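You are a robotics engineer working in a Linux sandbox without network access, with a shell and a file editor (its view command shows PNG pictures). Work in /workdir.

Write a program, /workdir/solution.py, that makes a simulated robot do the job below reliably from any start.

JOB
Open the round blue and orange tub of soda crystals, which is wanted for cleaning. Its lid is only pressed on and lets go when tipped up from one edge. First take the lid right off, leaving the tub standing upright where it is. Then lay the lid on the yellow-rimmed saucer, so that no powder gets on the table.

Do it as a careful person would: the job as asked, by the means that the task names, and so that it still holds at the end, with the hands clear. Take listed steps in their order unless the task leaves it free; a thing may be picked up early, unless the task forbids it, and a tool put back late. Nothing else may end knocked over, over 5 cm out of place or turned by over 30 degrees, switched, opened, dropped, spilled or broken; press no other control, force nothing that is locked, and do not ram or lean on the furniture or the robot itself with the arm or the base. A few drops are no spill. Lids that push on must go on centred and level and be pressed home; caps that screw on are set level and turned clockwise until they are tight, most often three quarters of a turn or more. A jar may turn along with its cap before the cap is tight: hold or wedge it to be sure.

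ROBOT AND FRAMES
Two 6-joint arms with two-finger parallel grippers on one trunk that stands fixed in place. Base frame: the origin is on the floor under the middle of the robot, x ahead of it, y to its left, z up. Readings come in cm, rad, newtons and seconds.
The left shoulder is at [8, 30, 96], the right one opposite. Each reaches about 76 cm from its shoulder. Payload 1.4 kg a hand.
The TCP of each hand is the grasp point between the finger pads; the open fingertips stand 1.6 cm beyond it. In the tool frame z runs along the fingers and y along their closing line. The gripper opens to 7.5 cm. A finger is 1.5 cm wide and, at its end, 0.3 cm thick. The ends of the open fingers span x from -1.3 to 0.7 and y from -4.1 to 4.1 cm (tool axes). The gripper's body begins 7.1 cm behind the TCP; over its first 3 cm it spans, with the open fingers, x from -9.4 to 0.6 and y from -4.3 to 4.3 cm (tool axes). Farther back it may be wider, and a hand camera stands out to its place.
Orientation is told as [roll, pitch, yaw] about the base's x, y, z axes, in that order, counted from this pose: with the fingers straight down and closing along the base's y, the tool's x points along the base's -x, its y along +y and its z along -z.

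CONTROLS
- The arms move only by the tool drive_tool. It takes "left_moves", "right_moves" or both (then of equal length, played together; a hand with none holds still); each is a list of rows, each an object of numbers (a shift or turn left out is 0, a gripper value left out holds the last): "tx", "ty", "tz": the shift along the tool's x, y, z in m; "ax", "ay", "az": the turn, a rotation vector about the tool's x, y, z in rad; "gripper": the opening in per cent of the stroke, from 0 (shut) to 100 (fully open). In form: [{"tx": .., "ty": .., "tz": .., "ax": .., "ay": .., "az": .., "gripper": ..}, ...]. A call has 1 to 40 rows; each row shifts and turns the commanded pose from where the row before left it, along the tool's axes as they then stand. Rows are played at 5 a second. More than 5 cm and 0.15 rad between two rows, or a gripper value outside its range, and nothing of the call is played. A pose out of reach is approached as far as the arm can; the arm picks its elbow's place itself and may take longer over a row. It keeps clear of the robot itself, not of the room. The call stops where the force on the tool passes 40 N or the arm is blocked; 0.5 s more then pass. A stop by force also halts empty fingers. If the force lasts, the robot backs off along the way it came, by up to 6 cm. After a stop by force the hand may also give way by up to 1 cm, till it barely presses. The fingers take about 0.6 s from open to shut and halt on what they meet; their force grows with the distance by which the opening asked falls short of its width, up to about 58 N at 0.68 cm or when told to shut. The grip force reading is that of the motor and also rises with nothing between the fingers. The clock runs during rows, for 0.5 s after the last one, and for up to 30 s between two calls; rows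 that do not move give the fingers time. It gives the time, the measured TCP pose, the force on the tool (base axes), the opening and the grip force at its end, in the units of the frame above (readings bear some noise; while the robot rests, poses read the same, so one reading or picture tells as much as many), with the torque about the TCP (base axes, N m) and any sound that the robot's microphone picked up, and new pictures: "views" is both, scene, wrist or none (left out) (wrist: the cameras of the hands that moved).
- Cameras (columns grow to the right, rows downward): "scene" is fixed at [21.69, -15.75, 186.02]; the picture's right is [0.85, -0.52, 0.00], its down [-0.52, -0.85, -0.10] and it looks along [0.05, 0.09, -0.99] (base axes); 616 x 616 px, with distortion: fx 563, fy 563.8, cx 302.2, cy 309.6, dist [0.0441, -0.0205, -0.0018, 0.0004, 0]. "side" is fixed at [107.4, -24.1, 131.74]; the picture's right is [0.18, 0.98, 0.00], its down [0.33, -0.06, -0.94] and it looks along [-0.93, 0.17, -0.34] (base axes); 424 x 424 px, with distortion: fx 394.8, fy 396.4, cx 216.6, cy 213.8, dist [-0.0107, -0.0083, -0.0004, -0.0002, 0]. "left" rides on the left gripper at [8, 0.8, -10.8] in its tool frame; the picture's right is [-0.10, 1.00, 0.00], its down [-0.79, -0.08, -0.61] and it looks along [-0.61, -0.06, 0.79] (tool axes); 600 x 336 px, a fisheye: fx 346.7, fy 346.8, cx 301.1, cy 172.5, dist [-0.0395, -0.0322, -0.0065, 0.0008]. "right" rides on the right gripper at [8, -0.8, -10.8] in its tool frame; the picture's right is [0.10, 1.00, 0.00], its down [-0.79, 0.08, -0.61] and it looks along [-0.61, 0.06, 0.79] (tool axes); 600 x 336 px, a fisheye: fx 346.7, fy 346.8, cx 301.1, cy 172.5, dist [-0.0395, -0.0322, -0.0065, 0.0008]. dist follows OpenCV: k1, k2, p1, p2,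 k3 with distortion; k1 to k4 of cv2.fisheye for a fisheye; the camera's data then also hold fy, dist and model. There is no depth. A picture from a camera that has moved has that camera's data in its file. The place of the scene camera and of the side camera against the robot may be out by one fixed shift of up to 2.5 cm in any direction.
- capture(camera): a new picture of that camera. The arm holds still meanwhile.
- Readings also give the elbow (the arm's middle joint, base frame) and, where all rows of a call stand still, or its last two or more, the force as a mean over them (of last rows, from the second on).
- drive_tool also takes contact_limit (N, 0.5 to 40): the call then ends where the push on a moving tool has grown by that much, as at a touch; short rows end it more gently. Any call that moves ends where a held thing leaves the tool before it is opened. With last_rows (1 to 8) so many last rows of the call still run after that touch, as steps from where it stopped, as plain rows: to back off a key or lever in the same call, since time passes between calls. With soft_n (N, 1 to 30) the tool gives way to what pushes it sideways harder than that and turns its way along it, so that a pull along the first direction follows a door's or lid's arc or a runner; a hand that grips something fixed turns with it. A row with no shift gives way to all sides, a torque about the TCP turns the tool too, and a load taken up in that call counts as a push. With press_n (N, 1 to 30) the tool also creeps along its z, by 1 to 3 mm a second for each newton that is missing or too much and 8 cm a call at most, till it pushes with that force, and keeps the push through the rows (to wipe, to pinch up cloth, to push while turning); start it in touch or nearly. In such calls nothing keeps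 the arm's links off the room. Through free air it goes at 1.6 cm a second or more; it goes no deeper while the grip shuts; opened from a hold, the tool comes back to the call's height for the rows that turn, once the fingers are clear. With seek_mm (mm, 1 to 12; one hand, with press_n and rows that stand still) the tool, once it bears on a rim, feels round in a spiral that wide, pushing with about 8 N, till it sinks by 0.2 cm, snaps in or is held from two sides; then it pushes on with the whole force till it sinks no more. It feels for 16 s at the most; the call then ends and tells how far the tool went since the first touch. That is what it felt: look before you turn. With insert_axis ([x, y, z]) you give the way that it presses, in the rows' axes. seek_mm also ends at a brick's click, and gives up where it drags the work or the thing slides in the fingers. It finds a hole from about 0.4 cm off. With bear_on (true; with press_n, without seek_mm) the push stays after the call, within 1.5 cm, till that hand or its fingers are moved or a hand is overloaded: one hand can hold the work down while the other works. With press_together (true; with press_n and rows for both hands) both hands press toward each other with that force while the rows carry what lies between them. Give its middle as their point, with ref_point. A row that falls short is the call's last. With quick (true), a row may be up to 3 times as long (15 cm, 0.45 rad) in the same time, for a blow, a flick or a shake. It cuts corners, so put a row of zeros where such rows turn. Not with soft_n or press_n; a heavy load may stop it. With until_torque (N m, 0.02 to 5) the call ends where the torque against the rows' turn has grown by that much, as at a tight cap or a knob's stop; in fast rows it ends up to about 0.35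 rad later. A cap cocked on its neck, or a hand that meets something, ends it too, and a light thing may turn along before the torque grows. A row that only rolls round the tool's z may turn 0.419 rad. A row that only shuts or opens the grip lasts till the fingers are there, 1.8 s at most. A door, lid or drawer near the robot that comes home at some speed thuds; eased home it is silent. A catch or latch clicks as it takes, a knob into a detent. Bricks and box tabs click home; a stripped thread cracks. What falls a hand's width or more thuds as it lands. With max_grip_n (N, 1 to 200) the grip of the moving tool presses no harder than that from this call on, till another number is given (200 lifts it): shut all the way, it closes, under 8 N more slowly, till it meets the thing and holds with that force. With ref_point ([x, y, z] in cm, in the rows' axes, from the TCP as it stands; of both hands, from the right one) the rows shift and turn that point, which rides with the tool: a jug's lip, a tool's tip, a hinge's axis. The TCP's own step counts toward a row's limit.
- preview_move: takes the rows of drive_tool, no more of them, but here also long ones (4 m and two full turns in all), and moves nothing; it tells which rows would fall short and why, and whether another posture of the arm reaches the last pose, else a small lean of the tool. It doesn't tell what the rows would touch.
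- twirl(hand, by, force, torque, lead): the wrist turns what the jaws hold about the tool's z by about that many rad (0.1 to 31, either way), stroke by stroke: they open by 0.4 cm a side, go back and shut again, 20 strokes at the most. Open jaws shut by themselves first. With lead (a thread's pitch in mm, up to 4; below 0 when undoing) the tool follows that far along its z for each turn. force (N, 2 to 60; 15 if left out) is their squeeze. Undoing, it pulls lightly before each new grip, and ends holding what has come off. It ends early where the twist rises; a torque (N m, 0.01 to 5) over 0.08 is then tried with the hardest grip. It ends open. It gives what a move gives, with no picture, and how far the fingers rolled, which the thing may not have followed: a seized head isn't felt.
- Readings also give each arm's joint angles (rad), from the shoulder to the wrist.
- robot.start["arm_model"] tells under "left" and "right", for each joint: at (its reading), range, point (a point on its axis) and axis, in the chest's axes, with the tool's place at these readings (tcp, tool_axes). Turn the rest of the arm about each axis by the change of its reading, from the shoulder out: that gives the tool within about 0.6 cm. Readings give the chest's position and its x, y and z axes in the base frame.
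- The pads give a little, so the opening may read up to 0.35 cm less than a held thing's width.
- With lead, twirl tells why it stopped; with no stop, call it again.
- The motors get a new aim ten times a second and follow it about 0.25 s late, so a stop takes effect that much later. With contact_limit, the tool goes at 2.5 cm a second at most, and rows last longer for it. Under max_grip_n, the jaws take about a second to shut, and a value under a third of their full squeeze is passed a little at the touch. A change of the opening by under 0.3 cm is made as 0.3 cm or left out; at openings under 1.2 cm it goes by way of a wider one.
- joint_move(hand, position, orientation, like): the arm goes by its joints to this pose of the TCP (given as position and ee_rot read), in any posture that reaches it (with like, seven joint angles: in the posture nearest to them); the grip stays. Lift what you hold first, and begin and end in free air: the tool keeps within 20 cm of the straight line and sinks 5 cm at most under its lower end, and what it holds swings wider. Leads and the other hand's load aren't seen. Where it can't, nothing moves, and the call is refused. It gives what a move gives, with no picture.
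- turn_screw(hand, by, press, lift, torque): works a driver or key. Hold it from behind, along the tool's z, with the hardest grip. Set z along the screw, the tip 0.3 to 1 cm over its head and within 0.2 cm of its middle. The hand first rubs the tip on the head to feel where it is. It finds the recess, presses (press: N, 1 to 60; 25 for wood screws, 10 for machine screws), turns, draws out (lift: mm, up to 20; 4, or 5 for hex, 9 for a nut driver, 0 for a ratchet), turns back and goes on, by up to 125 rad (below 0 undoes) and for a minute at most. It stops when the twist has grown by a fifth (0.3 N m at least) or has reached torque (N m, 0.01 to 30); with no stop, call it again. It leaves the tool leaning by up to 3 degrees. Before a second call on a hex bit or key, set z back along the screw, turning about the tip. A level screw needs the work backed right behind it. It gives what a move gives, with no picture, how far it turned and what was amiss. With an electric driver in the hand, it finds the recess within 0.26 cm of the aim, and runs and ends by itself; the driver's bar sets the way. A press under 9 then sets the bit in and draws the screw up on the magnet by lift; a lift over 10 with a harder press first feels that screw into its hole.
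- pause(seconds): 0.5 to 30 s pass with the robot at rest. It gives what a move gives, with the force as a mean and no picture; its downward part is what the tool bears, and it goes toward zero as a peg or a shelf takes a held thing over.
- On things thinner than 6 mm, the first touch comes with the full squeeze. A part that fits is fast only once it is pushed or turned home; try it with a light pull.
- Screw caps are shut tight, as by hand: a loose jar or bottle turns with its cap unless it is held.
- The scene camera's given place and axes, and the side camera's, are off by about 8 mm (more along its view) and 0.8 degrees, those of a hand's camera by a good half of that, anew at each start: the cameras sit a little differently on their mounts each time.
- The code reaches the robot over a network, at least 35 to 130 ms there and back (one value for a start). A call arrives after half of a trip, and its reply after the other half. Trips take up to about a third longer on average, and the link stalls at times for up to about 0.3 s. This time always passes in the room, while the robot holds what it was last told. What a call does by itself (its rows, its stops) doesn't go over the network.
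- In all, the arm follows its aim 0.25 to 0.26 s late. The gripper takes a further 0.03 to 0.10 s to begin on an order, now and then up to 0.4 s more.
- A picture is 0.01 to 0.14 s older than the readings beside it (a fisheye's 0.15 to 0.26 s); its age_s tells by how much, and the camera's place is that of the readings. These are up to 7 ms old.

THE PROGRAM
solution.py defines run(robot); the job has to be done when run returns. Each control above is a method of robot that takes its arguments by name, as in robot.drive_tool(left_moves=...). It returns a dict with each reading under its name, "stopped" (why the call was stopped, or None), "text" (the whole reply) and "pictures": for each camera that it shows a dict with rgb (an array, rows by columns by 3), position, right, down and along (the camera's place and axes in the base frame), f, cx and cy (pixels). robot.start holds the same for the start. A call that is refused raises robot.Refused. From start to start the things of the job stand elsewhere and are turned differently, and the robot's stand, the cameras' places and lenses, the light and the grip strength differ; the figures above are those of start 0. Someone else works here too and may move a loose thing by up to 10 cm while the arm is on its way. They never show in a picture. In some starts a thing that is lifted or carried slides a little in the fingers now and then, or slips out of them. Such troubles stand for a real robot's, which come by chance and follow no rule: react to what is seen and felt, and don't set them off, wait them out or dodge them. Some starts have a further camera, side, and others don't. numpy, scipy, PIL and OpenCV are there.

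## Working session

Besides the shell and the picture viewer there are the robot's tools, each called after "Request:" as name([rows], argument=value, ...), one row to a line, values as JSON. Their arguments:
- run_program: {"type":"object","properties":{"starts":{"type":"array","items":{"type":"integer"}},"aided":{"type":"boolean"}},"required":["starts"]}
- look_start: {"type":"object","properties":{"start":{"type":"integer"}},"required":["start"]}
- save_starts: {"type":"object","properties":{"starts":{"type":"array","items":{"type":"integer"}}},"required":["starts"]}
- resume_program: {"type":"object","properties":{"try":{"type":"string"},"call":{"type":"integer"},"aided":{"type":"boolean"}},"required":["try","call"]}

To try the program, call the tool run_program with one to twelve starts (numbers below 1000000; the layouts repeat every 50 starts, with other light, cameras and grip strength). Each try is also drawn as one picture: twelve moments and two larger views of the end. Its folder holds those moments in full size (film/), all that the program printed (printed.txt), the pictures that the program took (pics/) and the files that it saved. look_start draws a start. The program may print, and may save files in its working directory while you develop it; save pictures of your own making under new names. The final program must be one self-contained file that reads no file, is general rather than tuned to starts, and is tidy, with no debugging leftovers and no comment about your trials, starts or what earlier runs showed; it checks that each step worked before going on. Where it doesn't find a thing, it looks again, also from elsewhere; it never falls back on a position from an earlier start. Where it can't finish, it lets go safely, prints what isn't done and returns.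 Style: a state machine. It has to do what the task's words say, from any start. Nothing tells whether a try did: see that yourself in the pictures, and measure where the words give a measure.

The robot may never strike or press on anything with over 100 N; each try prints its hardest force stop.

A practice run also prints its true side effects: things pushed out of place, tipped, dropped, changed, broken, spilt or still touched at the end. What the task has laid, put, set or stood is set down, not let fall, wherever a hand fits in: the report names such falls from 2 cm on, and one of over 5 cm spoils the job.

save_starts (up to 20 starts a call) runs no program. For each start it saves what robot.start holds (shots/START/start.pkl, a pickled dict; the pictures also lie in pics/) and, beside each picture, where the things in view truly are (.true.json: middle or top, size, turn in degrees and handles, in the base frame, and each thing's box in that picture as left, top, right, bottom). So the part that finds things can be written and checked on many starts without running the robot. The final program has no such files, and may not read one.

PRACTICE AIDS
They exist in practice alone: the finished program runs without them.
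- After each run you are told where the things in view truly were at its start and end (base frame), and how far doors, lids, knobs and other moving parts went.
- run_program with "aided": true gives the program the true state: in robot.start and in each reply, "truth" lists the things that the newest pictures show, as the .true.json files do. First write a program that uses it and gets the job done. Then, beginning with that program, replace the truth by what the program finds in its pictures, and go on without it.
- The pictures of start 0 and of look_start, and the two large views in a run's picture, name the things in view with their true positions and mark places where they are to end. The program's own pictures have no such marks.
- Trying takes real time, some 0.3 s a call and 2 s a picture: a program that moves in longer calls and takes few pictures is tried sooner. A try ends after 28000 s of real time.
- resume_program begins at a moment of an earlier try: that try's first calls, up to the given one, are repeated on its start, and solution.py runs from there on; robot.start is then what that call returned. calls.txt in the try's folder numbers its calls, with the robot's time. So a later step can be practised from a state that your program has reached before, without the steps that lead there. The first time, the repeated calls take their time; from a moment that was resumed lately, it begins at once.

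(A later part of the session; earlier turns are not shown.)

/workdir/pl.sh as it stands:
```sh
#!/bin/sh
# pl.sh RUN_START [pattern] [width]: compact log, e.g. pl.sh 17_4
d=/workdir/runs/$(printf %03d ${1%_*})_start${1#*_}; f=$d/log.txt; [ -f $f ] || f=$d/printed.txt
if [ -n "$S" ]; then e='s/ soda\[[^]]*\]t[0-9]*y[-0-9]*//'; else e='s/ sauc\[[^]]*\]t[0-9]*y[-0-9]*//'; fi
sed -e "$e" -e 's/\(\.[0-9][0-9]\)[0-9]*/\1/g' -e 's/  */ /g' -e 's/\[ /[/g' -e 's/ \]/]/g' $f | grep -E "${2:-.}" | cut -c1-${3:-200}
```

```bash
cd /workdir; ./pl.sh 54_516 . 190 | head -120
```

```text
soda[51.2,-13.6,94.0]t0y134 lid[51.2,-13.6,99.2]t0y134
survey
 #1 t4 | l [33.39 29.82 106.98] e[-0.39 -0.09 -0.02] w7.50 F[-2 0 -3] m0.17 | r [33.51 -29.83 106.99] e[-0.29 0.08 -0.02] w7.50 F[-3 0 -3] m0.18 soda[51.2,-13.6,94.0]t0y134 lid[51.2,-13.6,99
 #4 cap scene soda[51.2,-13.6,94.0]t0y134 lid[51.2,-13.6,99.2]t0y134
 discs [(array([52.2, 17.5]), 6.75, 1.34, 1), (array([53.5, -14.5]), 6.12, 1.26, 31)]
sight_tub
 PLAN [52.39 -14.1 98.21] [54.24 18.94 89.01] left in -100 hd -80 dip -4 s0.98 off[0. 0. 0.] | right in 80 hd 80 dip 36 s0.00 off[0. 0. 0.] [np.float64(0.0), np.float64(0.0)]
 #5 t14 | l [52.75 -3.21 108.42] e[0.2 0.23 0.71] w7.50 F[0 1 2] m0.34 | r [46.55 -24.44 105.74] e[-0.28 -0.05 0.04] w7.50 F[-4 1 -3] m0.25 soda[51.2,-13.6,94.0]t0y134 lid[51.2,-13.6,99.2]t0
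 #6 cap left soda[51.2,-13.6,94.0]t0y134 lid[51.2,-13.6,99.2]t0y134
 fit tub [51.84 -14.31 99.92] d[0.07 -0.09 -0.23] n[-5.74 -0.53] 180 0.93
 locate [51. -14.39 100.16]
 #7 cap right soda[51.2,-13.6,94.0]t0y134 lid[51.2,-13.6,99.2]t0y134
 fit tub [52.17 -13.14 100.92] d[-0.19 0.12 -0.02] n[-3.21 -1.74] 293 0.88
 locate [51.88 -13.29 100.27]
 PLAN [52.39 -14.1 98.21] [54.24 18.94 89.01] left in -100 hd -80 dip -4 s0.98 off[-1.39 -0.29 1.95] | right in 80 hd 80 dip 36 s0.00 off[-0.51 0.8 2.06] [np.float64(0.0), np.float64(0.0)]
 #8 t20 | l [51.55 -3.63 108.96] e[0.39 0.1 -0.67] w0.44 F[4 -2 -1] m0.34 | r [47. -24.03 107.75] e[-0.17 -0.02 -0.01] w7.50 F[1 1 1] m0.17 soda[51.2,-13.6,94.0]t0y134 lid[51.2,-13.6,99.2]t0
 #9 cap left soda[51.2,-13.6,94.0]t0y134 lid[51.2,-13.6,99.2]t0y134
 fit tub [51.92 -14.29 100.14] d[-0.05 -0.36 -0.04] n[-5.89 -0.5] 357 0.97
 locate [51.02 -14.37 100.24]
 #10 cap right soda[51.2,-13.6,94.0]t0y134 lid[51.2,-13.6,99.2]t0y134
 fit tub [52.21 -13.14 100.93] d[0.08 0.28 -0.09] n[-3.06 -1.57] 297 0.95
 locate [51.83 -13.33 100.37]
 #11 t25 | l [52.97 -6.48 97.98] e[-0.04 0.18 0.11] w0.44 F[-3 2 2] m0.30 | r [50.5 -20.02 95.98] e[-0.12 -0.27 0.05] w7.50 F[-5 1 -1] m0.37 soda[51.2,-13.6,94.0]t0y134 lid[51.2,-13.6,99.2]t
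clamp
 #12 cap left soda[51.2,-13.6,94.0]t0y134 lid[51.2,-13.6,99.2]t0y134
 fit tub [50.67 -14.5 100.17] d[-0.13 -0.11 0.21] n[-5.56 -0.59] 123 0.89
 locate [50.9 -14.47 100.46]
 #13 t26 | l [52.77 -7.3 97.89] e[-0.03 0.13 -0.91] w0.44 F[0 0 -2] m0.33 soda[51.2,-13.6,94.0]t0y134 lid[51.2,-13.6,99.2]t0y134
 #14 cap right soda[51.2,-13.6,94.0]t0y134 lid[51.2,-13.6,99.2]t0y134
 fit tub [51.1 -13.23 100.81] d[-0.49 0.23 0.2] n[-2.85 -1.59] 126 0.97
 locate [51.34 -13.09 100.58]
 #15 t27 | r [50.43 -19. 96.47] e[0.16 -0.09 -0.43] w7.50 F[8 -2 1] m0.38 soda[51.2,-13.6,94.0]t0y134 lid[51.2,-13.6,99.2]t0y134
 #16 cap right soda[51.2,-13.6,94.0]t0y134 lid[51.2,-13.6,99.2]t0y134
 fit tub [51.09 -13.24 100.93] d[-0.03 -0.03 0.14] n[-2.97 -1.85] 117 0.95
 locate [51.32 -13.1 100.7]
 #17 t29 | l [52.59 -8.19 97.99] e[-0.14 0.13 0.24] w0.44 F[-3 2 2] m0.34 | r [50.38 -18.07 96.94] e[0.13 -0.08 -0.3] w7.50 F[5 -1 1] m0.38 soda[51.2,-13.6,94.0]t0y134 lid[51.2,-13.6,99.2]t0
 #18 t30 | l [52.68 -8.71 98.2] e[0.1 0.5 0.53] w0.44 F[-4 5 2] m0.35 | r [50.38 -17.55 96.6] e[-0.12 -0.38 0.6] w7.50 F[0 -2 2] m0.38 soda[51.2,-13.6,94.0]t0y134 lid[51.2,-13.6,99.2]t0y134
 #19 t31 | l [52.57 -8.81 98.23] e[1.04 1.46 0.54] w0.44 F[-1 6 2] m0.35 | r [50.37 -17.41 96.42] e[0.08 -1.18 0.47] w7.50 F[-4 -3 -2] m0.38 soda[51.2,-13.6,94.0]t0y134 lid[51.2,-13.6,99.2]t
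 #20 t32 | l [52.47 -8.91 98.27] e[2.02 2.4 0.57] w0.42 F[-2 8 2] m0.35 | r [50.38 -17.3 96.33] e[0.32 -1.99 0.41] w7.50 F[-2 -6 3] m0.38 soda[51.2,-13.6,94.0]t0y134 lid[51.2,-13.6,99.2]t0y1
 #21 t33 | l [52.48 -9.06 98.23] e[3.1 3.24 0.52] w0.42 F[-4 11 4] m0.34 | r [50.4 -17.25 96.2] e[0.57 -2.84 0.32] w7.50 F[-2 -8 2] m0.39 soda[51.3,-13.7,94.0]t0y133 lid[51.3,-13.7,99.2]t0y1
 #22 t34 | l [52.43 -9.13 98.29] e[4.19 4.14 0.58] w0.42 F[-4 14 2] m0.34 | r [50.43 -17.14 95.89] e[0.85 -3.64 0.02] w7.50 F[-9 -8 1] m0.39 soda[51.3,-13.7,94.0]t0y133 lid[51.3,-13.7,99.2]t
 SQUEEZE 12.0 [(array([-2., -12., -1.]), 0.62), (array([1., 11., -3.]), 0.66)]
pry
 #23 t35 | l [52.51 -9.13 98.63] e[4.17 4.15 -2.05] w0.84 F[1 13 -3] m0.34 soda[51.3,-13.7,94.0]t0y133 lid[51.3,-13.7,99.2]t0y133
 #24 cap left soda[51.3,-13.7,94.0]t0y133 lid[51.3,-13.7,99.2]t0y133
 fit tub [50.38 -14.9 100.47] d[-0.36 -0.41 0.23] n[-5.77 -0.44] 122 0.89
 #25 t36 | l [52.51 -9.2 98.53] e[4.17 4.08 -2.14] w2.67 F[1 13 -3] m0.35 soda[51.3,-13.8,94.0]t0y134 lid[51.3,-13.8,99.5]t2y133
 #26 cap left soda[51.3,-13.8,94.0]t0y134 lid[51.3,-13.8,99.5]t2y133
 fit body [50.34 -14.98 100.48] d[-0.04 -0.08 0.01] n[-5.87 -0.28] 88 0.88
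 lid_gap 0.39
 #27 t37 | l [52.38 -9.45 97.33] e[4.14 3.82 -0.35] w0.32 F[0 12 2] m0.37 soda[51.3,-13.9,94.0]t0y134 lid[51.3,-13.9,99.5]t2y133
 POPPED True 12.0
unclamp
 #28 t39 | l [52.71 -9.05 97.26] e[0.13 0.16 -0.38] w0.32 F[-1 1 0] m0.37 | r [50.55 -17.73 95.62] e[0.05 -0.54 -0.34] w7.50 F[-2 0 -1] m0.40 soda[51.3,-13.9,94.0]t0y134 lid[51.3,-13.9,99.5]
 #29 t40 | l [52.82 -8.9 97.74] e[0.04 0.07 -1.4] w0.32 F[-2 0 -1] m0.36 | r [50.57 -18.02 96.69] e[-0.05 -0.26 -0.93] w7.50 F[3 1 0] m0.39 soda[51.3,-13.9,94.0]t0y133 lid[51.3,-13.9,99.4]t1
 #30 t42 | l [52.8 -6.04 97.95] e[0.04 -0.24 -0.72] w0.32 F[3 -2 -3] m0.30 | r [50. -20.28 96.85] e[-0.13 0. 0.14] w7.50 F[-3 1 -1] m0.36 soda[51.3,-13.9,94.0]t0y133 lid[51.3,-13.9,99.3]t0y1
survey
 #31 t49 | l [33.87 29.69 106.78] e[0.08 -0.21 -0.22] w0.32 F[-2 0 -2] m0.19 | r [33.8 -29.9 106.94] e[0. 0.01 -0.07] w7.50 F[2 0 3] m0.18 soda[51.3,-13.9,94.0]t0y133 lid[51.3,-13.9,99.3]t0y
 #34 cap scene soda[51.3,-13.9,94.0]t0y133 lid[51.3,-13.9,99.3]t0y134
 discs [(array([52.2, 17.5]), 6.75, 1.35, 1), (array([53.5, -14.8]), 6.12, 1.25, 31)]
sight_lid
 PLAN [52.39 -14.34 98.21] [54.24 18.94 89.01] right in -7 hd -7 dip 2 s-1.00 off[-1.07 1.23 2.49] [0. 0. 0.]
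 #35 t56 | r [40.68 -13.67 110.45] e[0.03 0.04 0.24] w7.50 F[0 1 2] m0.30 soda[51.3,-13.9,94.0]t0y133 lid[51.3,-13.9,99.3]t0y134
 #36 cap right soda[51.3,-13.9,94.0]t0y133 lid[51.3,-13.9,99.3]t0y134
 fit lid [51.2 -12.93 100.99] d[-0.11 -0.02 -0.05] n[-2.15 -4.63] 264 1.00
 fit body [51.16 -12.93 100.92] d[-0.04 -0. -0.07] n[-1.49 -4.28] 58 0.72
 seating [0. 0. 0.] [0. 0. 0.]
 fit tub [51.07 -12.97 101.04] d[-0.24 -0.06 -0.] n[-1.8 -4.52] 323 0.94
 locate [50.76 -13.73 100.69]
 PLAN [52.39 -14.34 98.21] [54.24 18.94 89.01] right in -7 hd -7 dip 2 s-1.00 off[-1.63 0.61 2.48] [0. 0. 0.]
 #37 t58 | r [40.27 -14.18 110.25] e[0.17 0.16 0.06] w3.02 F[1 2 0] m0.29 soda[51.3,-13.9,94.0]t0y133 lid[51.3,-13.9,99.3]t0y134
 #38 cap right soda[51.3,-13.9,94.0]t0y133 lid[51.3,-13.9,99.3]t0y134
 fit lid [51.22 -12.83 101.05] d[-0.56 -0.08 0.22] n[-2.17 -4.72] 276 1.00
 fit body [51.14 -12.82 101.01] d[-0.08 0.02 -0.04] n[-1.56 -4.23] 60 0.74
 seating [0. 0. 0.] [0. 0. 0.]
 fit tub [51.07 -12.88 101.1] d[0.37 0.23 -0.13] n[-1.8 -4.65] 336 0.94
 locate [50.78 -13.64 100.69]
 #39 t62 | r [42.73 -12.53 100.21] e[-0.08 0.08 0.28] w3.02 F[-1 1 2] m0.33 soda[51.3,-13.9,94.0]t0y133 lid[51.3,-13.9,99.3]t0y134
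pinch
 #40 cap right soda[51.3,-13.9,94.0]t0y133 lid[51.3,-13.9,99.3]t0y134
 fit tub [50.9 -13.89 101.1] d[0.14 -0.2 0.25] n[-1.2 -5.31] 112 0.70
 fit tub [50.9 -13.89 101.1] d[-0.17 -0.18 0.13] n[-1.17 -5.32] 112 0.70
 fit tub [50.89 -13.89 101.1] d[1.95 1.21 -0.2] n[-1.2 -5.34] 112 0.70
 fit tub [48.38 -13.08 101.27] d[0.05 -0.31 -0.02] n[-0.94 -6.37] 72 0.42
 locate [50.91 -13.81 101.05]
 #41 t64 | r [43.63 -12.81 100.55] e[-0.19 0.01 -0.55] w3.02 F[-1 0 -2] m0.35 soda[51.3,-13.9,94.0]t0y133 lid[51.3,-13.9,99.3]t0y134
 #42 t65 | r [44.58 -12.97 100.68] e[-0.23 -0.07 0.07] w3.02 F[-2 -2 0] m0.37 soda[51.3,-13.9,94.0]t0y133 lid[51.3,-13.9,99.3]t0y134
 #43 t66 | r [45.44 -13.17 100.52] e[-0.44 -0.13 0.14] w3.02 F[-5 -2 2] m0.39 soda[51.7,-14.0,94.0]t0y134 lid[51.7,-14.0,99.3]t0y135
 #44 t68 | r [45.6 -13.05 100.47] e[-0.28 -0.01 0.09] w0.86 F[-3 0 0] m0.39 soda[51.9,-14.1,94.0]t0y134 lid[52.0,-14.1,99.4]t1y134
free
 #45 cap right soda[51.9,-14.1,94.0]t0y134 lid[52.0,-14.1,99.4]t1y134
 fit tub [50.98 -13.04 100.92] d[0.08 0.82 -0.17] n[0.09 -3.79] 52 0.44
 #46 t70 | r [45.63 -12.98 101.64] e[-0.12 -0.1 -0.73] w0.86 F[-1 0 -3] m0.40 soda[51.9,-14.1,94.0]t0y134 lid[52.0,-14.0,100.5]t1y135
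 #47 cap right soda[51.9,-14.1,94.0]t0y134 lid[52.0,-14.0,100.5]t1y135
 fit body [52.27 -12.82 100.51] d[1.3 0.22 -0.41] n[3.07 -3.89] 51 0.49
 lid_gap nan
 #48 t72 | r [45.44 -12.94 102.42] e[0.01 -0.03 -0.61] w0.86 F[1 0 -2] m0.39 soda[51.9,-14.1,94.0]t0y134 lid[51.9,-14.1,101.3]t2y135
 #49 cap right soda[51.9,-14.1,94.0]t0y134 lid[51.9,-14.1,101.3]t2y135
 fit body [52.61 -12.51 100.26] d[1.63 0.53 -0.66] n[3.94 -3.82] 51 0.46
 lid_gap nan
 #50 t73 | r [45.3 -13.07 102.61] e[0.15 0. -0.37] w0.86 F[2 1 -1] m0.38 soda[51.9,-14.1,94.0]t0y134 lid[51.7,-14.3,101.5]t1y134
 #51 cap right soda[51.9,-14.1,94.0]t0y134 lid[51.7,-14.3,101.5]t1y134
 fit body [52.78 -12.48 100.16] d[1.8 0.57 -0.76] n[4.41 -3.84] 51 0.46
 lid_gap nan
 #52 t74 | r [45.27 -13.05 103.09] e[-0.05 -0.21 -0.71] w0.86 F[0 1 -2] m0.38 soda[51.9,-14.1,94.0]t0y134 lid[51.7,-14.2,101.9]t1y135
 #53 cap right soda[51.9,-14.1,94.0]t0y134 lid[51.7,-14.2,101.9]t1y135
 fit body [53.02 -12.43 100.05] d[2.04 0.61 -0.87] n[4.72 -3.82] 52 0.47
 lid_gap nan
 #54 t77 | r [45.59 -13.01 100.52] e[-0.06 0.14 0.56] w0.86 F[-2 0 3] m0.39 soda[51.9,-14.1,94.0]t0y134 lid[52.0,-14.1,99.4]t1y134
! free: the lid does not come off
recover
 #55 t78 | r [45.59 -12.98 100.45] e[-0.06 0.17 0.49] w2.96 F[0 0 2] m0.38 soda[51.9,-14.1,94.0]t0y134 lid[51.9,-14.1,99.3]t0y134
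 #56 t80 | r [42.8 -12.72 100.57] e[0.21 0.16 -0.25] w2.96 F[3 2 -2] m0.33 soda[51.9,-14.1,94.0]t0y134 lid[51.9,-14.1,99.3]t0y134
survey
 #57 t85 | l [33.9 29.79 106.85] e[0.1 -0.11 -0.15] w0.32 F[-1 -1 -1] m0.19 | r [33.84 -29.92 106.64] e[0.04 0. -0.37] w2.96 F[0 1 -2] m0.19 soda[51.9,-14.1,94.0]t0y134 lid[51.9,-14.1,99.3]t
 #60 cap scene soda[51.9,-14.1,94.0]t0y134 lid[51.9,-14.1,99.3]t0y134
 discs [(array([52.2, 17.5]), 6.75, 1.35, 1), (array([54.2, -15.]), 6.12, 1.29, 32)]
sight_tub
 PLAN [53.11 -14.58 98.21] [54.24 18.94 89.01] left in -100 hd -80 dip -4 s0.98 off[-2.21 0.11 2.25] | right in 80 hd 80 dip 36 s0.00 off[-2.2 0.77 2.84] [np.float64(0.0), np.float64(0.0)]
 #61 t94 | l [51.23 -1.5 112.44] e[0.13 0.18 0.57] w7.46 F[3 -1 1] m0.31 | r [43.13 -25.57 110.07] e[-0.16 0.03 0.02] w7.50 F[-2 2 -2] m0.18 soda[51.9,-14.1,94.0]t0y134 lid[51.9,-14.1,99.3]t
```

```bash
cd /workdir; ./pl.sh 54_520 . 190 | head -100
```

```text
soda[54.6,-16.8,94.0]t0y36 lid[54.6,-16.8,99.2]t0y36
survey
 #1 t4 | l [33.51 30. 106.99] e[-0.28 0.14 -0.02] w7.51 F[-3 -1 -3] m0.17 | r [33.48 -29.82 106.97] e[-0.31 0.06 -0.04] w7.51 F[-3 0 -3] m0.17 soda[54.6,-16.8,94.0]t0y36 lid[54.6,-16.8,99.2]
 #4 cap scene soda[54.6,-16.8,94.0]t0y36 lid[54.6,-16.8,99.2]t0y36
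 discs [(array([60.2, 23.8]), 6.88, 1.44, 9), (array([57.8, -16.5]), 6.25, 1.33, 67)]
sight_tub
 PLAN [56.44 -15.79 100.16] [61.39 24.96 90.96] left in -95 hd -75 dip -7 s0.99 off[0. 0. 0.] | right in 75 hd 75 dip 36 s0.00 off[0. 0. 0.] [np.float64(0.1), np.float64(0.0)]
 #5 t14 | l [55.73 -4.86 110.36] e[0.06 0.27 0.69] w7.51 F[-1 1 1] m0.45 | r [49.74 -25.59 107.74] e[-0.28 -0.02 0.09] w7.51 F[-3 1 -2] m0.17 soda[54.6,-16.8,94.0]t0y36 lid[54.6,-16.8,99.2]t
 #6 cap left soda[54.6,-16.8,94.0]t0y36 lid[54.6,-16.8,99.2]t0y36
 fit tub [55.2 -17.7 98.88] d[0.06 -0.39 -0.15] n[2.49 0.49] 320 0.93
 locate [55.7 -17.6 98.76]
 #7 cap right soda[54.6,-16.8,94.0]t0y36 lid[54.6,-16.8,99.2]t0y36
 fit tub [54.92 -16.34 99.02] d[-0.02 -0.24 0.22] n[-0.31 1.29] 293 0.98
 locate [54.88 -16.14 99.2]
 PLAN [56.44 -15.79 100.16] [61.39 24.96 90.96] left in -95 hd -65 dip -6 s0.99 off[-0.73 -1.82 -1.4] | right in 75 hd 75 dip 36 s0.00 off[-1.56 -0.36 -0.95] [np.float64(0.0), np.float64(0.0
 #8 t21 | l [53.26 -7.37 107.91] e[0.19 -0.12 -0.34] w0.47 F[4 -2 -2] m0.62 | r [48.54 -25.77 106.35] e[0.11 0.14 -0.35] w7.51 F[5 0 3] m0.22 soda[54.6,-16.8,94.0]t0y36 lid[54.6,-16.8,99.2]t
 #9 cap left soda[54.6,-16.8,94.0]t0y36 lid[54.6,-16.8,99.2]t0y36
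 fit tub [55.36 -17.37 98.82] d[0.05 -0.06 -0.06] n[2.55 0.34] 328 0.92
 locate [55.77 -17.31 98.87]
 #10 cap right soda[54.6,-16.8,94.0]t0y36 lid[54.6,-16.8,99.2]t0y36
 fit tub [54.91 -16.28 99.05] d[0.18 0.34 -0.14] n[-0.33 1.26] 308 0.98
 locate [54.87 -16.12 99.22]
 #11 t25 | l [57.04 -9.15 96.45] e[-0.16 -0.14 0.03] w0.47 F[-4 1 2] m0.36 | r [53.35 -22.86 95.24] e[-0.26 -0.17 0.11] w7.51 F[-5 2 -1] m0.42 soda[54.6,-16.8,94.0]t0y36 lid[54.6,-16.8,99.2]
clamp
 #12 cap left soda[54.6,-16.8,94.0]t0y36 lid[54.6,-16.8,99.2]t0y36
 fit tub [55.92 -17.37 99.17] d[0.04 -0.07 0.2] n[2.91 0.34] 115 0.89
 locate [55.79 -17.39 99.06]
 #13 t26 | l [56.97 -9.96 96.87] e[0.01 0.25 -0.2] w0.47 F[-2 1 -2] m0.38 soda[54.6,-16.8,94.0]t0y36 lid[54.6,-16.8,99.2]t0y36
 #14 cap right soda[54.6,-16.8,94.0]t0y36 lid[54.6,-16.8,99.2]t0y36
 fit tub [54.73 -16.08 99.53] d[-0.12 -0.05 0.45] n[-0.97 0.42] 126 0.98
 locate [54.8 -16.11 99.56]
 #15 t27 | r [53.26 -22.01 95.44] e[0.05 -0.35 -0.64] w7.51 F[5 -2 2] m0.41 soda[54.6,-16.8,94.0]t0y36 lid[54.6,-16.8,99.2]t0y36
 #16 t29 | l [56.86 -10.87 96.71] e[-0.06 0.19 0.53] w0.47 F[-4 2 2] m0.39 | r [53.46 -21.03 95.49] e[0.05 -0.15 -0.59] w7.51 F[5 -2 1] m0.41 soda[54.6,-16.8,94.0]t0y36 lid[54.6,-16.8,99.2]t
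 #17 t30 | l [56.85 -11.62 96.71] e[0.04 0.39 0.57] w0.47 F[-3 3 2] m0.41 | r [53.68 -20.38 95.7] e[-0.21 -0.32 -0.82] w7.51 F[-4 1 -3] m0.42 soda[54.6,-16.8,94.0]t0y36 lid[54.6,-16.8,99.2]t
 #18 t31 | l [56.75 -11.77 96.7] e[1.09 1.56 0.5] w0.47 F[-5 7 2] m0.41 | r [53.67 -20.28 95.69] e[0.1 -1.37 -0.74] w7.51 F[6 -6 3] m0.42 soda[54.6,-16.8,94.0]t0y36 lid[54.6,-16.8,99.2]t0y36
 #19 t32 | l [56.71 -11.86 96.75] e[2.23 2.74 0.5] w0.47 F[-3 9 2] m0.41 | r [53.66 -20.18 95.69] e[0.43 -2.41 -0.64] w7.51 F[-4 -6 -2] m0.42 soda[54.6,-16.8,94.0]t0y36 lid[54.6,-16.8,99.2]t
 #20 t33 | l [56.63 -12. 96.76] e[3.36 3.83 0.47] w0.47 F[-2 12 2] m0.41 | r [53.67 -20.12 95.67] e[0.8 -3.46 -0.58] w7.51 F[-6 -7 -3] m0.42 soda[54.7,-16.8,94.0]t0y35 lid[54.7,-16.8,99.2]t0
 #21 t34 | l [56.58 -12.1 96.74] e[4.55 4.92 0.39] w0.47 F[-6 17 5] m0.41 | r [53.66 -20.03 95.68] e[1.17 -4.47 -0.49] w7.51 F[3 -13 2] m0.42 soda[54.7,-16.9,94.0]t0y35 lid[54.7,-16.9,99.2]t
 SQUEEZE 12.0 [(array([-0., -12., -0.]), 0.64), (array([1., 12., -3.]), 0.65)]
pry
 #22 t34 | l [56.88 -12.09 97.54] e[4.76 4.95 -2.45] w0.90 F[6 7 -5] m0.40 soda[54.7,-16.8,94.0]t0y36 lid[54.7,-16.8,99.2]t0y36
 #23 cap left soda[54.7,-16.8,94.0]t0y36 lid[54.7,-16.8,99.2]t0y36
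 fit tub [55.11 -18. 99.45] d[-0.76 -0.63 0.3] n[2.55 0.41] 101 0.90
 #24 t36 | l [56.95 -12.11 96.74] e[4.83 4.93 -3.21] w2.48 F[4 9 -3] m0.43 soda[54.6,-16.8,94.0]t0y36 lid[54.6,-16.8,99.2]t0y36
 #25 cap left soda[54.6,-16.8,94.0]t0y36 lid[54.6,-16.8,99.2]t0y36
 fit body [55.1 -17.98 99.48] d[-0. 0.03 0.03] n[2.56 0.4] 72 0.85
 lid_gap 0.03
 #26 t37 | l [56.97 -12.13 96.5] e[4.85 4.91 -3.44] w2.95 F[2 11 -2] m0.44 soda[54.6,-16.8,94.0]t0y36 lid[54.6,-16.8,99.2]t0y36
 #27 cap left soda[54.6,-16.8,94.0]t0y36 lid[54.6,-16.8,99.2]t0y36
 fit body [55.11 -18. 99.49] d[0. 0. 0.05] n[2.57 0.42] 75 0.84
 lid_gap 0.03
 #28 t38 | l [56.91 -12.18 96.46] e[4.85 4.83 0.14] w0.31 F[5 7 -2] m0.44 soda[54.5,-16.8,94.0]t0y36 lid[54.5,-16.8,99.2]t0y36
 POPPED False 12.0
unclamp
 #29 t40 | l [57.22 -11.78 96.38] e[0.38 0.22 0.25] w0.31 F[-1 1 1] m0.43 | r [53.57 -20.36 95.73] e[-0.33 -0.3 -0.79] w7.51 F[8 -3 1] m0.43 soda[54.5,-16.8,94.0]t0y36 lid[54.5,-16.8,99.2]t0
 #30 t42 | l [57.12 -8.61 96.42] e[0.14 -0.2 -0.94] w0.31 F[3 -3 -2] m0.36 | r [52.98 -23.21 95.71] e[-0.05 -0.01 0.14] w7.51 F[-4 3 -1] m0.41 soda[54.5,-16.8,94.0]t0y36 lid[54.5,-16.8,99.2]
clamp
 #31 cap left soda[54.5,-16.8,94.0]t0y36 lid[54.5,-16.8,99.2]t0y36
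 fit tub [55.8 -17.36 99.24] d[-0.13 0.01 0.06] n[2.91 0.29] 116 0.89
 locate [55.66 -17.38 99.12]
 #32 t43 | l [56.91 -9.91 97.01] e[0.04 0.25 0.6] w0.31 F[-4 2 2] m0.38 soda[54.5,-16.8,94.0]t0y36 lid[54.5,-16.8,99.2]t0y36
 #33 cap right soda[54.5,-16.8,94.0]t0y36 lid[54.5,-16.8,99.2]t0y36
 fit tub [54.68 -16.08 99.52] d[-0.06 0. -0.01] n[-1.09 0.53] 134 0.94
 locate [54.75 -16.12 99.55]
 #34 t45 | r [53.13 -21.89 95.29] e[-0.05 -0.04 -0.59] w7.51 F[0 0 -1] m0.41 soda[54.5,-16.8,94.0]t0y36 lid[54.5,-16.8,99.2]t0y36
 #35 t46 | l [56.9 -10.88 96.62] e[0.11 0.19 0.32] w0.31 F[0 0 -2] m0.40 | r [53.6 -20.88 95.54] e[-0.12 0.06 -0.42] w7.51 F[2 -1 0] m0.42 soda[54.5,-16.8,94.0]t0y36 lid[54.5,-16.8,99.2]t0y3
 #36 t47 | l [56.85 -11.57 96.8] e[0.17 0.42 0.56] w0.31 F[0 2 0] m0.41 | r [53.65 -20.32 95.49] e[-0.43 -0.2 -0.53] w7.51 F[0 -1 0] m0.42 soda[54.5,-16.8,94.0]t0y36 lid[54.5,-16.8,99.2]t0y3
 #37 t48 | l [56.74 -11.71 96.78] e[1.2 1.6 0.49] w0.31 F[-2 6 2] m0.40 | r [53.62 -20.2 95.5] e[-0.14 -1.23 -0.42] w7.51 F[1 -3 0] m0.42 soda[54.6,-16.8,94.0]t0y35 lid[54.6,-16.8,99.2]t0y35
 #38 t49 | l [56.77 -11.86 96.6] e[2.41 2.72 0.28] w0.31 F[0 7 0] m0.42 | r [53.63 -20.09 95.49] e[0.2 -2.25 -0.34] w7.51 F[0 -7 1] m0.42 soda[54.5,-16.8,94.0]t0y35 lid[54.5,-16.8,99.2]t0y35
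 #39 t50 | l [56.72 -11.97 96.25] e[3.57 3.86 -0.13] w0.31 F[-2 12 2] m0.43 | r [53.59 -19.97 95.5] e[0.52 -3.25 -0.24] w7.51 F[2 -9 4] m0.42 soda[54.5,-16.7,94.0]t0y36 lid[54.5,-16.7,99.2]t
 #40 t51 | l [56.75 -12.08 96.38] e[4.86 4.95 -0.13] w0.31 F[-1 12 2] m0.43 | r [53.54 -19.87 95.49] e[0.86 -4.25 -0.18] w7.51 F[3 -13 5] m0.42 soda[54.5,-16.7,94.0]t0y36 lid[54.5,-16.7,99.2
 #41 t52 | l [56.84 -12.15 96.23] e[6.22 6.02 -0.3] w0.31 F[-2 15 2] m0.43 | r [53.41 -19.65 95.45] e[1.13 -5.11 -0.15] w7.51 F[-4 -13 3] m0.42 soda[54.3,-16.5,94.0]t0y36 lid[54.3,-16.5,99.2
 #42 t52 | l [56.81 -12.22 96.24] e[6.92 6.56 -0.37] w0.31 F[5 12 0] m0.43 | r [53.39 -19.6 95.46] e[1.28 -5.57 -0.11] w7.51 F[0 -16 4] m0.42 soda[54.3,-16.5,94.0]t0y36 lid[54.3,-16.5,99.2]t
 SQUEEZE 16.5 [(array([-10., -9., 0.]), 0.99), (array([2., 15., -3.]), 0.75)]
pry
 #43 t54 | l [57.05 -12.16 97.63] e[7.11 6.61 -3.2] w0.79 F[5 13 -5] m0.40 soda[54.3,-16.5,94.0]t0y36 lid[54.3,-16.5,99.2]t0y36
 #44 cap left soda[54.3,-16.5,94.0]t0y36 lid[54.3,-16.5,99.2]t0y36
 fit tub [54.57 -17.83 99.55] d[-1.16 -0.46 0.34] n[2.48 0.73] 97 0.91
 #45 t55 | l [57.12 -12.19 96.68] e[7.18 6.58 -4.1] w2.75 F[5 12 -5] m0.44 soda[54.3,-16.5,94.0]t1y36 lid[54.3,-16.5,99.3]t1y36
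 #46 cap left soda[54.3,-16.5,94.0]t1y36 lid[54.3,-16.5,99.3]t1y36
 fit body [54.7 -17.82 99.64] d[0.13 0. 0.09] n[2.89 0.2] 70 0.91
 lid_gap 0.03
 #47 t56 | l [57.09 -12.13 96.49] e[7.15 6.64 -4.28] w3.24 F[5 13 -4] m0.44 soda[54.3,-16.5,94.0]t1y36 lid[54.3,-16.5,99.3]t1y36
 #48 cap left soda[54.3,-16.5,94.0]t1y36 lid[54.3,-16.5,99.3]t1y36
 fit body [54.71 -17.78 99.67] d[0.14 0.04 0.12] n[3.05 0.41] 74 0.90
 lid_gap 0.03
 #49 t58 | l [57.03 -12.19 96.31] e[7.12 6.58 -0.29] w0.47 F[8 11 0] m0.44 soda[54.2,-16.4,94.0]t0y36 lid[54.2,-16.4,99.2]t0y36
 POPPED False 16.5
unclamp
 #50 t60 | l [57.38 -11.57 96.66] e[0.65 0.4 0.43] w0.47 F[4 -2 0] m0.42 | r [53.35 -20.15 95.33] e[-0.72 -0.02 -0.67] w7.51 F[1 -2 0] m0.43 soda[54.2,-16.4,94.0]t0y37 lid[54.2,-16.4,99.2]t0
 #51 t62 | l [56.74 -8.71 96.23] e[0.01 -0.19 -0.92] w0.49 F[1 -2 -1] m0.36 | r [52.91 -23.31 95.45] e[-0.1 -0.02 -0.3] w7.51 F[-3 2 -1] m0.41 soda[54.2,-16.4,94.0]t0y37 lid[54.2,-16.4,99.2]
clamp
 #52 cap left soda[54.2,-16.4,94.0]t0y37 lid[54.2,-16.4,99.2]t0y37
 fit tub [55.49 -17.03 99.2] d[-0.32 0.34 -0.02] n[2.86 0.08] 117 0.89
 locate [55.34 -17.03 99.12]
 #53 t63 | l [56.52 -9.46 96.65] e[-0.09 0.27 -1.3] w0.49 F[1 1 -2] m0.37 soda[54.2,-16.4,94.0]t0y37 lid[54.2,-16.4,99.2]t0y37
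 #54 cap right soda[54.2,-16.4,94.0]t0y37 lid[54.2,-16.4,99.2]t0y37
 fit tub [54.33 -15.7 99.51] d[-0.35 0.38 -0.01] n[-0.97 0.66] 135 0.94
 locate [54.4 -15.75 99.57]
 #55 t64 | r [52.82 -21.52 95.29] e[0.03 -0.05 -0.63] w7.51 F[5 -2 1] m0.42 soda[54.2,-16.4,94.0]t0y37 lid[54.2,-16.4,99.2]t0y37
```

```bash
cd /workdir; cat src/d_plan.py; cat dev/dbg.py
```

```text
# ---------------------------------------------------------------- planning

# The squeeze asked for, the lag and the force that an arm's strain is measured against, the
# prying arm's upward push, and its jaws' stroke.
Attempt = namedtuple("Attempt", "squeeze lag force lift stroke")
ATTEMPTS = (Attempt(12.0, 8.9, 21.0, 3.0, 2.0),
            Attempt(16.5, 10.0, 36.0, 3.5, 2.3),
            Attempt(21.0, 10.8, 60.0, 4.0, 2.6))
LIGHT_HOLD, EASING = Attempt(6.0, 10.0, 36.0, 0.0, 0.0), 2.5  # for a tub at the end of the reach
USUAL_SQUEEZE, AMPLE_SQUEEZE = 14.0, 18.0
PRY_DEPTH, PRY_WIDTH, PRY_LEAN = 2.25, 0.4, np.radians(7)
SWAYS = np.radians([0, 8, 16])
BRACE_DOWNWARD = 0.3
BRACES = ((36, 3.4, 0.0), (32, 3.2, 0.1), (28, 3.0, 0.4))  # dip in degrees, depth, drawback
BRACE_LOOKOUTS = ((48, 7.5, 11.7), (40, 6.5, 12.3), (32, 5.5, 12.8))  # dip in degrees, up, back
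PINCH_DEPTH, PINCH_WIDTH, OVERHANG, GRIP = 0.4, 3.0, 2.8, 30
DRAW_RISE = 3.6  # enough for the far edge of a lid that sags in the pinch to clear the tub's rim
CARRY_RISE = 7.0
LAY_SHORT = 2.0  # how far before the saucer's middle the fingertips set the lid down
LAY_LEAD = 0.5  # how far beyond that middle the lid then is; it slides back when let go
LAY_DIP, LEAVE_DIP = np.radians([14, 38])
LEAVE_WIDTH = 3.5
LEAVE_PATH = ((1.8, -0.1), (2.4, 4.2))  # how far up and back the opened hand goes from the lid
STANDOFF = 2.6
CLUTTER_HEIGHT = 5.0  # small things may stand about unseen


@dataclass
class Layout:
    """The top of the tub's lid and the middle of the saucer's rim."""
    tub: np.ndarray
    saucer: np.ndarray
    seating: Seating

    def crowding(self, centres, radii):
        """How near these balls come to the table, the things and the trunk; inf if they touch."""
        heights = centres[:, 2] - (self.tub[2] - TUB_HEIGHT)
        rooms = [heights, np.maximum(centres[:, 0] - 15, centres[:, 2] - 103)]
        for middle, radius, height in ((self.tub, LID_RADIUS, TUB_HEIGHT),
                                       (self.saucer, SAUCER_RADIUS + 2, SAUCER_HEIGHT)):
            outside = np.linalg.norm(level(centres - middle), axis=1) - radius
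            rooms.append(np.maximum(outside, heights - height))
        room = (np.array(rooms) - radii).min()
        beyond = level(centres - self.tub) @ (self.saucer - self.tub) < 0
        stoop = (CLUTTER_HEIGHT - heights + radii)[beyond].max(initial=0)
        return np.inf if room < 0.5 else 0.4 * max(3.0 - room, 0) ** 2 + stoop


def read_layout(picture, earlier):
    """The layout that a fixed camera shows, or None."""
    discs = find_discs(picture, SURVEY_HEIGHT)[:2]
    if len(discs) < 2:
        return None
    lid, saucer = sorted(discs, key=lambda disc: -disc.band)
    tub = lid.placed(LID_RADIUS)
    if earlier:
        if abs(tub[2] - earlier.tub[2]) > TUB_HEIGHT / 2:
            return None
        tub = lid.at_height(earlier.tub[2])
    return Layout(tub, saucer.at_height(tub[2] - TUB_HEIGHT + SAUCER_HEIGHT), Seating())


@dataclass
class Approach:
    """How a hand meets the tub's wall."""
    arm: Arm
    ahead: np.ndarray  # the way it comes
    push: np.ndarray  # its force for each newton of squeeze
    axes: np.ndarray
    depth: float  # under the top of the lid
    width: float

    @property
    def distance(self):
        """How far before the tub's axis the fingertips touch."""
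        aside = self.width / 2 * np.cross(UP, self.ahead) @ self.axes[:, 1]
        return np.sqrt(wall_radius(self.depth) ** 2 - aside ** 2)

    def pose(self, top, gap=0.0):
        corner = self.axes[:, 0] * TIP_HALF_WIDTH * np.clip(8 * self.ahead @ self.axes[:, 0], -1, 1)
        return top - (self.distance + gap) * self.ahead - self.depth * UP - corner, self.axes

    def slack(self, top):
        """How far the fingertips are below their height."""
        return self.pose(top)[0][2] - self.arm.tip[2]

    def is_at(self, top):
        """Whether the fingertips are at the tub rather than on their way to it."""
        return abs(self.slack(top)) < 4 and flat_distance(self.arm.tip, self.pose(top)[0]) < 5

    def lookout(self, top, scale):
        """A pose above the things from which the hand's camera has the tub in view."""
        x, y, z = self.axes.T
        if abs(y[2]) > 0.5:
            views = [(9.5 * UP - 10.5 * unit(level(z)) + 2 * unit(level(x)), self.axes)]
        else:
            views = [(up * UP - back * self.ahead, level_grip(azimuth_of(z), np.radians(dip)))
                     for dip, up, back in BRACE_LOOKOUTS]
        easier = np.sign(np.cross(z, top - self.arm.kin.point[0])[2]) * UP
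        swings = [turn(angle * easier) for angle in np.arange(0, 0.6, 0.08)]
        poses = [(top + size * swing @ place, swing @ axes)
                 for size in (scale, 1.0) for place, axes in views for swing in swings]
        return max(poses, key=lambda pose: min(self.arm.kin.margin(self.arm.solve(*pose)), 0.15))

    def give(self, q):
        """The joints' give for each newton of squeeze, whose level part aims at the tub's axis."""
        kin, axis = self.arm.kin, TIP + self.distance * self.ahead @ self.axes
        return kin.give(q, level(self.push), axis) + kin.give(q, self.push[2] * UP)

    def hardship(self, layout):
        poses = [self.pose(layout.tub, gap) for gap in (0.0, STANDOFF + 0.5)]
        return hardship(self.arm, layout, poses, self.give)


def hardship(arm, layout, poses, give=None):
    """How badly the poses suit an arm, the first being that of its work."""
    kin, cost = arm.kin, 0.0
    for index, (tip, axes) in enumerate(poses):
        q = arm.solve(tip + arm.offset, axes)
        margin = kin.margin(q)
        if margin < -0.5:
            return np.inf
        if index == 0:
            centres, radii = kin.balls(q)
            centres = tip + (centres[1:] - centres[0]) @ arm.lean
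            cost += layout.crowding(centres, radii[1:])
        if index == 0 and give:
            loaded = q + USUAL_SQUEEZE * give(q)
            margin = min(margin, kin.margin(loaded) + 0.1)
            most = USUAL_SQUEEZE / max(kin.strain(q, loaded), 0.1)
            cost += 0.03 * max(AMPLE_SQUEEZE - most, 0) ** 2
        cost += 20 * max(0.3 - margin, 0) ** 2 + 60 * max(0.03 - margin, 0)
    return cost


def awkwardness(slant):
    """The drawback of meeting the wall aslant; past 30 degrees the pads lose their hold."""
    return slant ** 2 + 8 * max(abs(slant) - 0.53, 0)


def pry_ways(arm, azimuth):
    """Approaches, with their drawbacks, in which only the lower finger's pad meets the wall."""
    inward, aside = heading(azimuth), heading(azimuth + np.pi / 2)
    for slant in np.radians([0, 10, -10, 20, -20, 30, -30, 36, -36]):
        for sway in SWAYS[:3 if slant else 1]:
            y = unit(UP - inward * np.tan(PRY_LEAN) + aside * np.tan(sway) * np.sign(slant))
            z = heading(azimuth + slant)
            z = unit(z - UP * (z @ y) / y[2])
            drawback = awkwardness(slant) + (4 * sway) ** 2
            for side in (1, -1):
                axes = np.column_stack([np.cross(side * y, z), side * y, z])
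                yield drawback, Approach(arm, inward, inward, axes, PRY_DEPTH, PRY_WIDTH)


def brace_ways(arm, azimuth):
    """Approaches, with their drawbacks, in which the wall lies between the wide open fingertips."""
    push = heading(azimuth) - BRACE_DOWNWARD * UP
    for slant in np.radians([0, 10, -10, 20, -20, 30, -30, 38, -38]):
        for dip, depth, drawback in BRACES:
            ahead, axes = heading(azimuth + slant), level_grip(azimuth + slant, np.radians(dip))
            yield drawback + awkwardness(slant), Approach(arm, ahead, push, axes, depth, STROKE)


def pinch_ways(arm, side, lid):
    """Approaches, with their drawbacks, to where the lid stands out from the wall."""
    for azimuth in np.radians(np.arange(-150, 151, 7.5)):
        ahead, axes = heading(azimuth), side_grip(azimuth, 0.04, side)
        depth = PINCH_DEPTH - LID_RADIUS * lid.slope @ ahead
        overhang = lid.overhang(ahead)
        if overhang > -0.2:
            drawback = np.hypot(*lid.shift[:2]) - overhang + 30 * max(-overhang, 0)
            yield drawback, Approach(arm, ahead, np.zeros(3), axes, depth, PINCH_WIDTH)


def dislike(way, failed):
    """The drawback of an approach for being like those that have failed."""
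    return sum(1.5 for other in failed if other.arm is way.arm and other.width == way.width
               and other.ahead @ way.ahead > 0.97)


def best_way(ways, layout, failed, bound):
    """The least cost and its approach; those with a drawback over `bound` are passed over."""
    best = np.inf, None
    for cost, way in ways:
        cost += dislike(way, failed)
        if cost < min(best[0], bound):
            cost += way.hardship(layout)
            if cost < best[0]:
                best = cost, way
    return best


def plan_clamp(arms, layout, failed):
    """The prying and the bracing hand's approaches, from opposite sides of the tub."""
    best = np.inf, None
    for azimuth in np.radians(np.arange(-155, -24, 5)):
        sides = list(zip(arms, (azimuth, azimuth + np.pi)))
        for prying, bracing in (sides, sides[::-1]):
            cost, brace = best_way(brace_ways(*bracing), layout, failed, best[0])
            if cost < best[0]:
                extra, pry = best_way(pry_ways(*prying), layout, failed, best[0] - cost)
                if cost + extra < best[0]:
                    best = cost + extra, (pry, brace)
    if best[1] is None:
        raise Setback("the hands cannot get at the tub from two sides")
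    return best[1]


@dataclass
class Laying:
    """How a hand that holds the lid by its rim comes at the saucer."""
    azimuth: float
    side: float

    def pose(self, saucer, rise, dip=0.0, back=0.0):
        """The pose with the lid over the saucer's middle and the fingertips `rise` over its rim."""
        tip = saucer - (LAY_SHORT + back) * heading(self.azimuth) + rise * UP
        return tip, side_grip(self.azimuth, dip, self.side)


def plan_lay(arm, layout, side):
    """The least cost of laying the lid with this hand, and the way to do it."""
    best, saucer = (np.inf, None), layout.saucer
    for azimuth in np.radians(np.arange(-120, 121, 10)):
        lay = Laying(azimuth, side)
        coming = [lay.pose(saucer, 3.0, LAY_DIP), lay.pose(saucer, 6.0), lay.pose(saucer, 16.0)]
        leaving = [lay.pose(saucer, rise, LEAVE_DIP, back) for rise, back in LEAVE_PATH[::-1]]
        cost = hardship(arm, layout, coming) + hardship(arm, layout, leaving)
        facing = heading(azimuth) @ unit(saucer - layout.tub)
        cost += max(facing, 0) * max(34 - flat_distance(saucer, layout.tub), 0) / 8
        if cost < best[0]:
            best = cost, lay
    return best


def plan_pinch(arms, layout, failed):
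    """The approach of the hand that is to take the lid by its rim and carry it."""
    best = np.inf, None
    for arm in arms:
        for side in (1, -1):
            laying, _ = plan_lay(arm, layout, side)
            if laying < best[0]:
                ways = pinch_ways(arm, side, layout.seating)
                cost, pinch = best_way(ways, layout, failed, best[0] - laying)
                if laying + cost < best[0]:
                    best = laying + cost, (pinch,)
    if best[1] is None:
        raise Setback("no hand can take the lid to the saucer")
    return best[1]


# ------------------------------------------------ dev logging
import pickle, time
np.set_printoptions(precision=2, suppress=True, linewidth=200)
LAST = {}
_print = print; LOG = []
def print(*a):
    t = ' '.join(str(x) for x in a); LOG.append(t)
    if t.startswith(('Not done', '!')): _print(t[:150])
def _truth(r):
    t = r.get('truth')
    if not t: return ''
    if isinstance(t, dict): t = t.get('things', t)
    LAST.update({x['name']: x for x in t}); T = {x['name']: x for x in t}
    return ' '.join(f"{k[:4]}{T[k]['centre']}t{T[k]['tilt']}y{T[k]['yaw']:.0f}" for k in ('soda crystals tub', 'lid', 'saucer') if k in T).replace(', ', ',')
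class Spy:
    def __init__(s, robot): s.r = robot; s.start = robot.start; s.Refused = robot.Refused; s.n = 0
    def __getattr__(s, k): return getattr(s.r, k)
    def capture(s, **kw):
        r = s.r.capture(**kw); s.n += 1; print(f'  #{s.n} cap', kw['camera'], _truth(r)); return r
    def joint_move(s, **kw):
        s.n += 1; return s.r.joint_move(**kw)
    def drive_tool(s, **kw):
        r = s.r.drive_tool(**kw); s.n += 1; s.last = r; s.kw = kw
        snd = [l for l in r['text'].split('\n') if 'sound' in l.lower() or 'short' in l.lower()]
        if r['stopped'] or snd: print(f'  #{s.n} STOP', r['stopped'], snd)
        return r
JL = []
_drive = Arms.drive
def drive(s, paths, widths=None, **kw):
    before = {a: (a.aim.copy(), a.q.copy()) for a in paths}
    try: _drive(s, paths, widths, **kw)
    finally:
        for a in paths: JL.append(dict(n=s.robot.n, hand=a.hand, aim0=before[a][0], q0=before[a][1], aim=a.aim.copy(), q=a.q.copy(), path=np.array(paths[a]), F=s.robot.last[a.hand + '_wrist_force']))
        r = s.robot.last; o = f"  #{s.robot.n} t{r['time_s']:.0f}"
        for a in paths:
            p, R = a.kin.pose(a.aim)
            o += f" | {a.hand[0]} {a.tip} e{a.position - p} w{a.width:.2f} F{np.round(r[a.hand + '_wrist_force']).astype(int)} m{a.kin.margin(a.q):.2f}"
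        print(o, _truth(r))
Arms.drive = drive
def _pack(p):
    if not hasattr(p, 'pk'): p.pk = {**{k: v for k, v in p.__dict__.items() if k not in ('rgb', 'hidden', 'channels', 'darkest')}, 'rgb': cv2.imencode('.png', p.rgb.astype(np.uint8))[1], 'hidden': cv2.imencode('.png', p.hidden)[1]}
    return p.pk
_fit = fit_outline
FITS = []
def fit_outline(picture, outline, top, normal=UP, *aa, **kw):
    f = _fit(picture, outline, top, normal, *aa, **kw)
    print(f'     fit {outline.__name__[:-8] or 'tub'} {f.top} d{f.top - top} n{np.degrees(f.normal[:2])} {f.found} {f.share:.2f}')
    FITS.append(dict(n=ROBOT.n, outline=outline.__name__, seat=getattr(outline, '__self__', None) and (outline.__self__.shift, outline.__self__.slope), top=top, normal=normal, kw=kw, fit=(f.top, f.normal, f.found, f.share), pic=_pack(picture), truth=dict(LAST)))
    return f
def _wrap(cls, name):
    g = getattr(cls, name)
    def h(*a, **k):
        v = g(*a, **k); print('     ' + name, v); return v
    setattr(cls, name, h)
_wrap(Arm, 'locate'); _wrap(Job, 'lid_gap')
def push_of(arm):
    G = np.column_stack([arm.kin.give(arm.q, e) for e in np.eye(3)]); w = 1 / FRICTION_LAG
    return np.linalg.lstsq(G * w[:, None], (arm.aim - arm.q) * w, rcond=None)[0]
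_clamp = Job.press
def clamp(s, at):
    v = _clamp(s, at); SUM.extend('E' * (at.stroke == 0)); s.sq = s.squeeze; print('   SQUEEZE', s.sq, [(push_of(w.arm).round(0), round(float(w.arm.kin.strain(w.arm.q, w.arm.aim)), 2)) for w in s.ways]); return v
Job.press = clamp
_pry = Job.pry
SUM = []
def pry(s):
    v = _pry(s); print('   POPPED', s.lid_loose, s.sq); SUM.append(f"Q{s.sq:.0f}{'+' if s.lid_loose else '-'}"); return v
Job.pry = pry
_pc = plan_clamp
def _desc(a): return f"{a.arm.hand} in {np.degrees(azimuth_of(a.ahead)):.0f} hd {np.degrees(azimuth_of(a.axes[:,2])):.0f} dip {-np.degrees(np.arcsin(a.axes[2,2])):.0f} s{a.axes[2,1]:.2f} off{a.arm.offset}"
def plan_clamp(arms, layout, *a):
    r = _pc(arms, layout, *a); print('   PLAN', layout.tub, layout.saucer, _desc(r[0]), '|', _desc(r[1]), [round(w.hardship(layout), 1) for w in r]); return r
_pp = plan_pinch
def plan_pinch(arms, layout, *a):
    r = _pp(arms, layout, *a); print('   PLAN', layout.tub, layout.saucer, _desc(r[0]), layout.seating.shift); return r
_fd = find_discs
def find_discs(p, *a):
    r = _fd(p, *a); print('     discs', [(d.centre[:2].round(1), round(float(d.radius), 2), round(float(d.score), 2), round(float(d.band))) for d in r]); return r
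_seating = read_seating
def read_seating(*a):
    v = _seating(*a); print('     seating', *((v.shift, np.degrees(v.slope)) if v else ('none',))); return v
def _state(name):
    g = getattr(Job, name)
    def h(s):
        print(name)
        try: return g(s)
        except Setback as e: print('! ' + name + ':', str(e)[:60]); raise
    setattr(Job, name, h)
def _states():
    for n in 'survey sight_tub clamp pry unclamp sight_lid pinch free draw regrip lift carry line_up lay release check finish recover bring_back put_back ease'.split():
        if hasattr(Job, n): _state(n)
def _result():
    if 'lid' not in LAST: return ''
    L, S = LAST['lid'], LAST['saucer']; return f"lid off {flat_distance(L['centre'], S['centre']):.1f} z{L['centre'][2]} t{L['tilt']} n{ROBOT.n}"
_run = run
def run(robot):
    global ROBOT
    _states(); ROBOT = Spy(robot); print(_truth(robot.start))
    try: _run(ROBOT)
    except Exception:
        import traceback; print('! ' + traceback.format_exc()[-140:]); LOG.append(traceback.format_exc())
    finally: print('!', *SUM, _result()); open('log.txt', 'w').write('\n'.join(LOG) + '\n'); pickle.dump(FITS, open('fits.pkl', 'wb')); pickle.dump(JL, open('joints.pkl', 'wb'))

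_ls = lid_stray
def lid_stray(*a):
    v = _ls(*a); t = ''
    if 'lid' in LAST: t = (np.array(LAST['lid']['centre']) - LAST['saucer']['centre'])
    print('     stray', v, 'true', t); return v
_fm = find_marks
def find_marks(*a):
    v = _fm(*a); print('     marks', v[0], round(float(v[1]), 2)); return v

_bs = body_shift
def body_shift(*a):
    v = _bs(*a); print('     body_shift', round(float(v), 2)); return v
```

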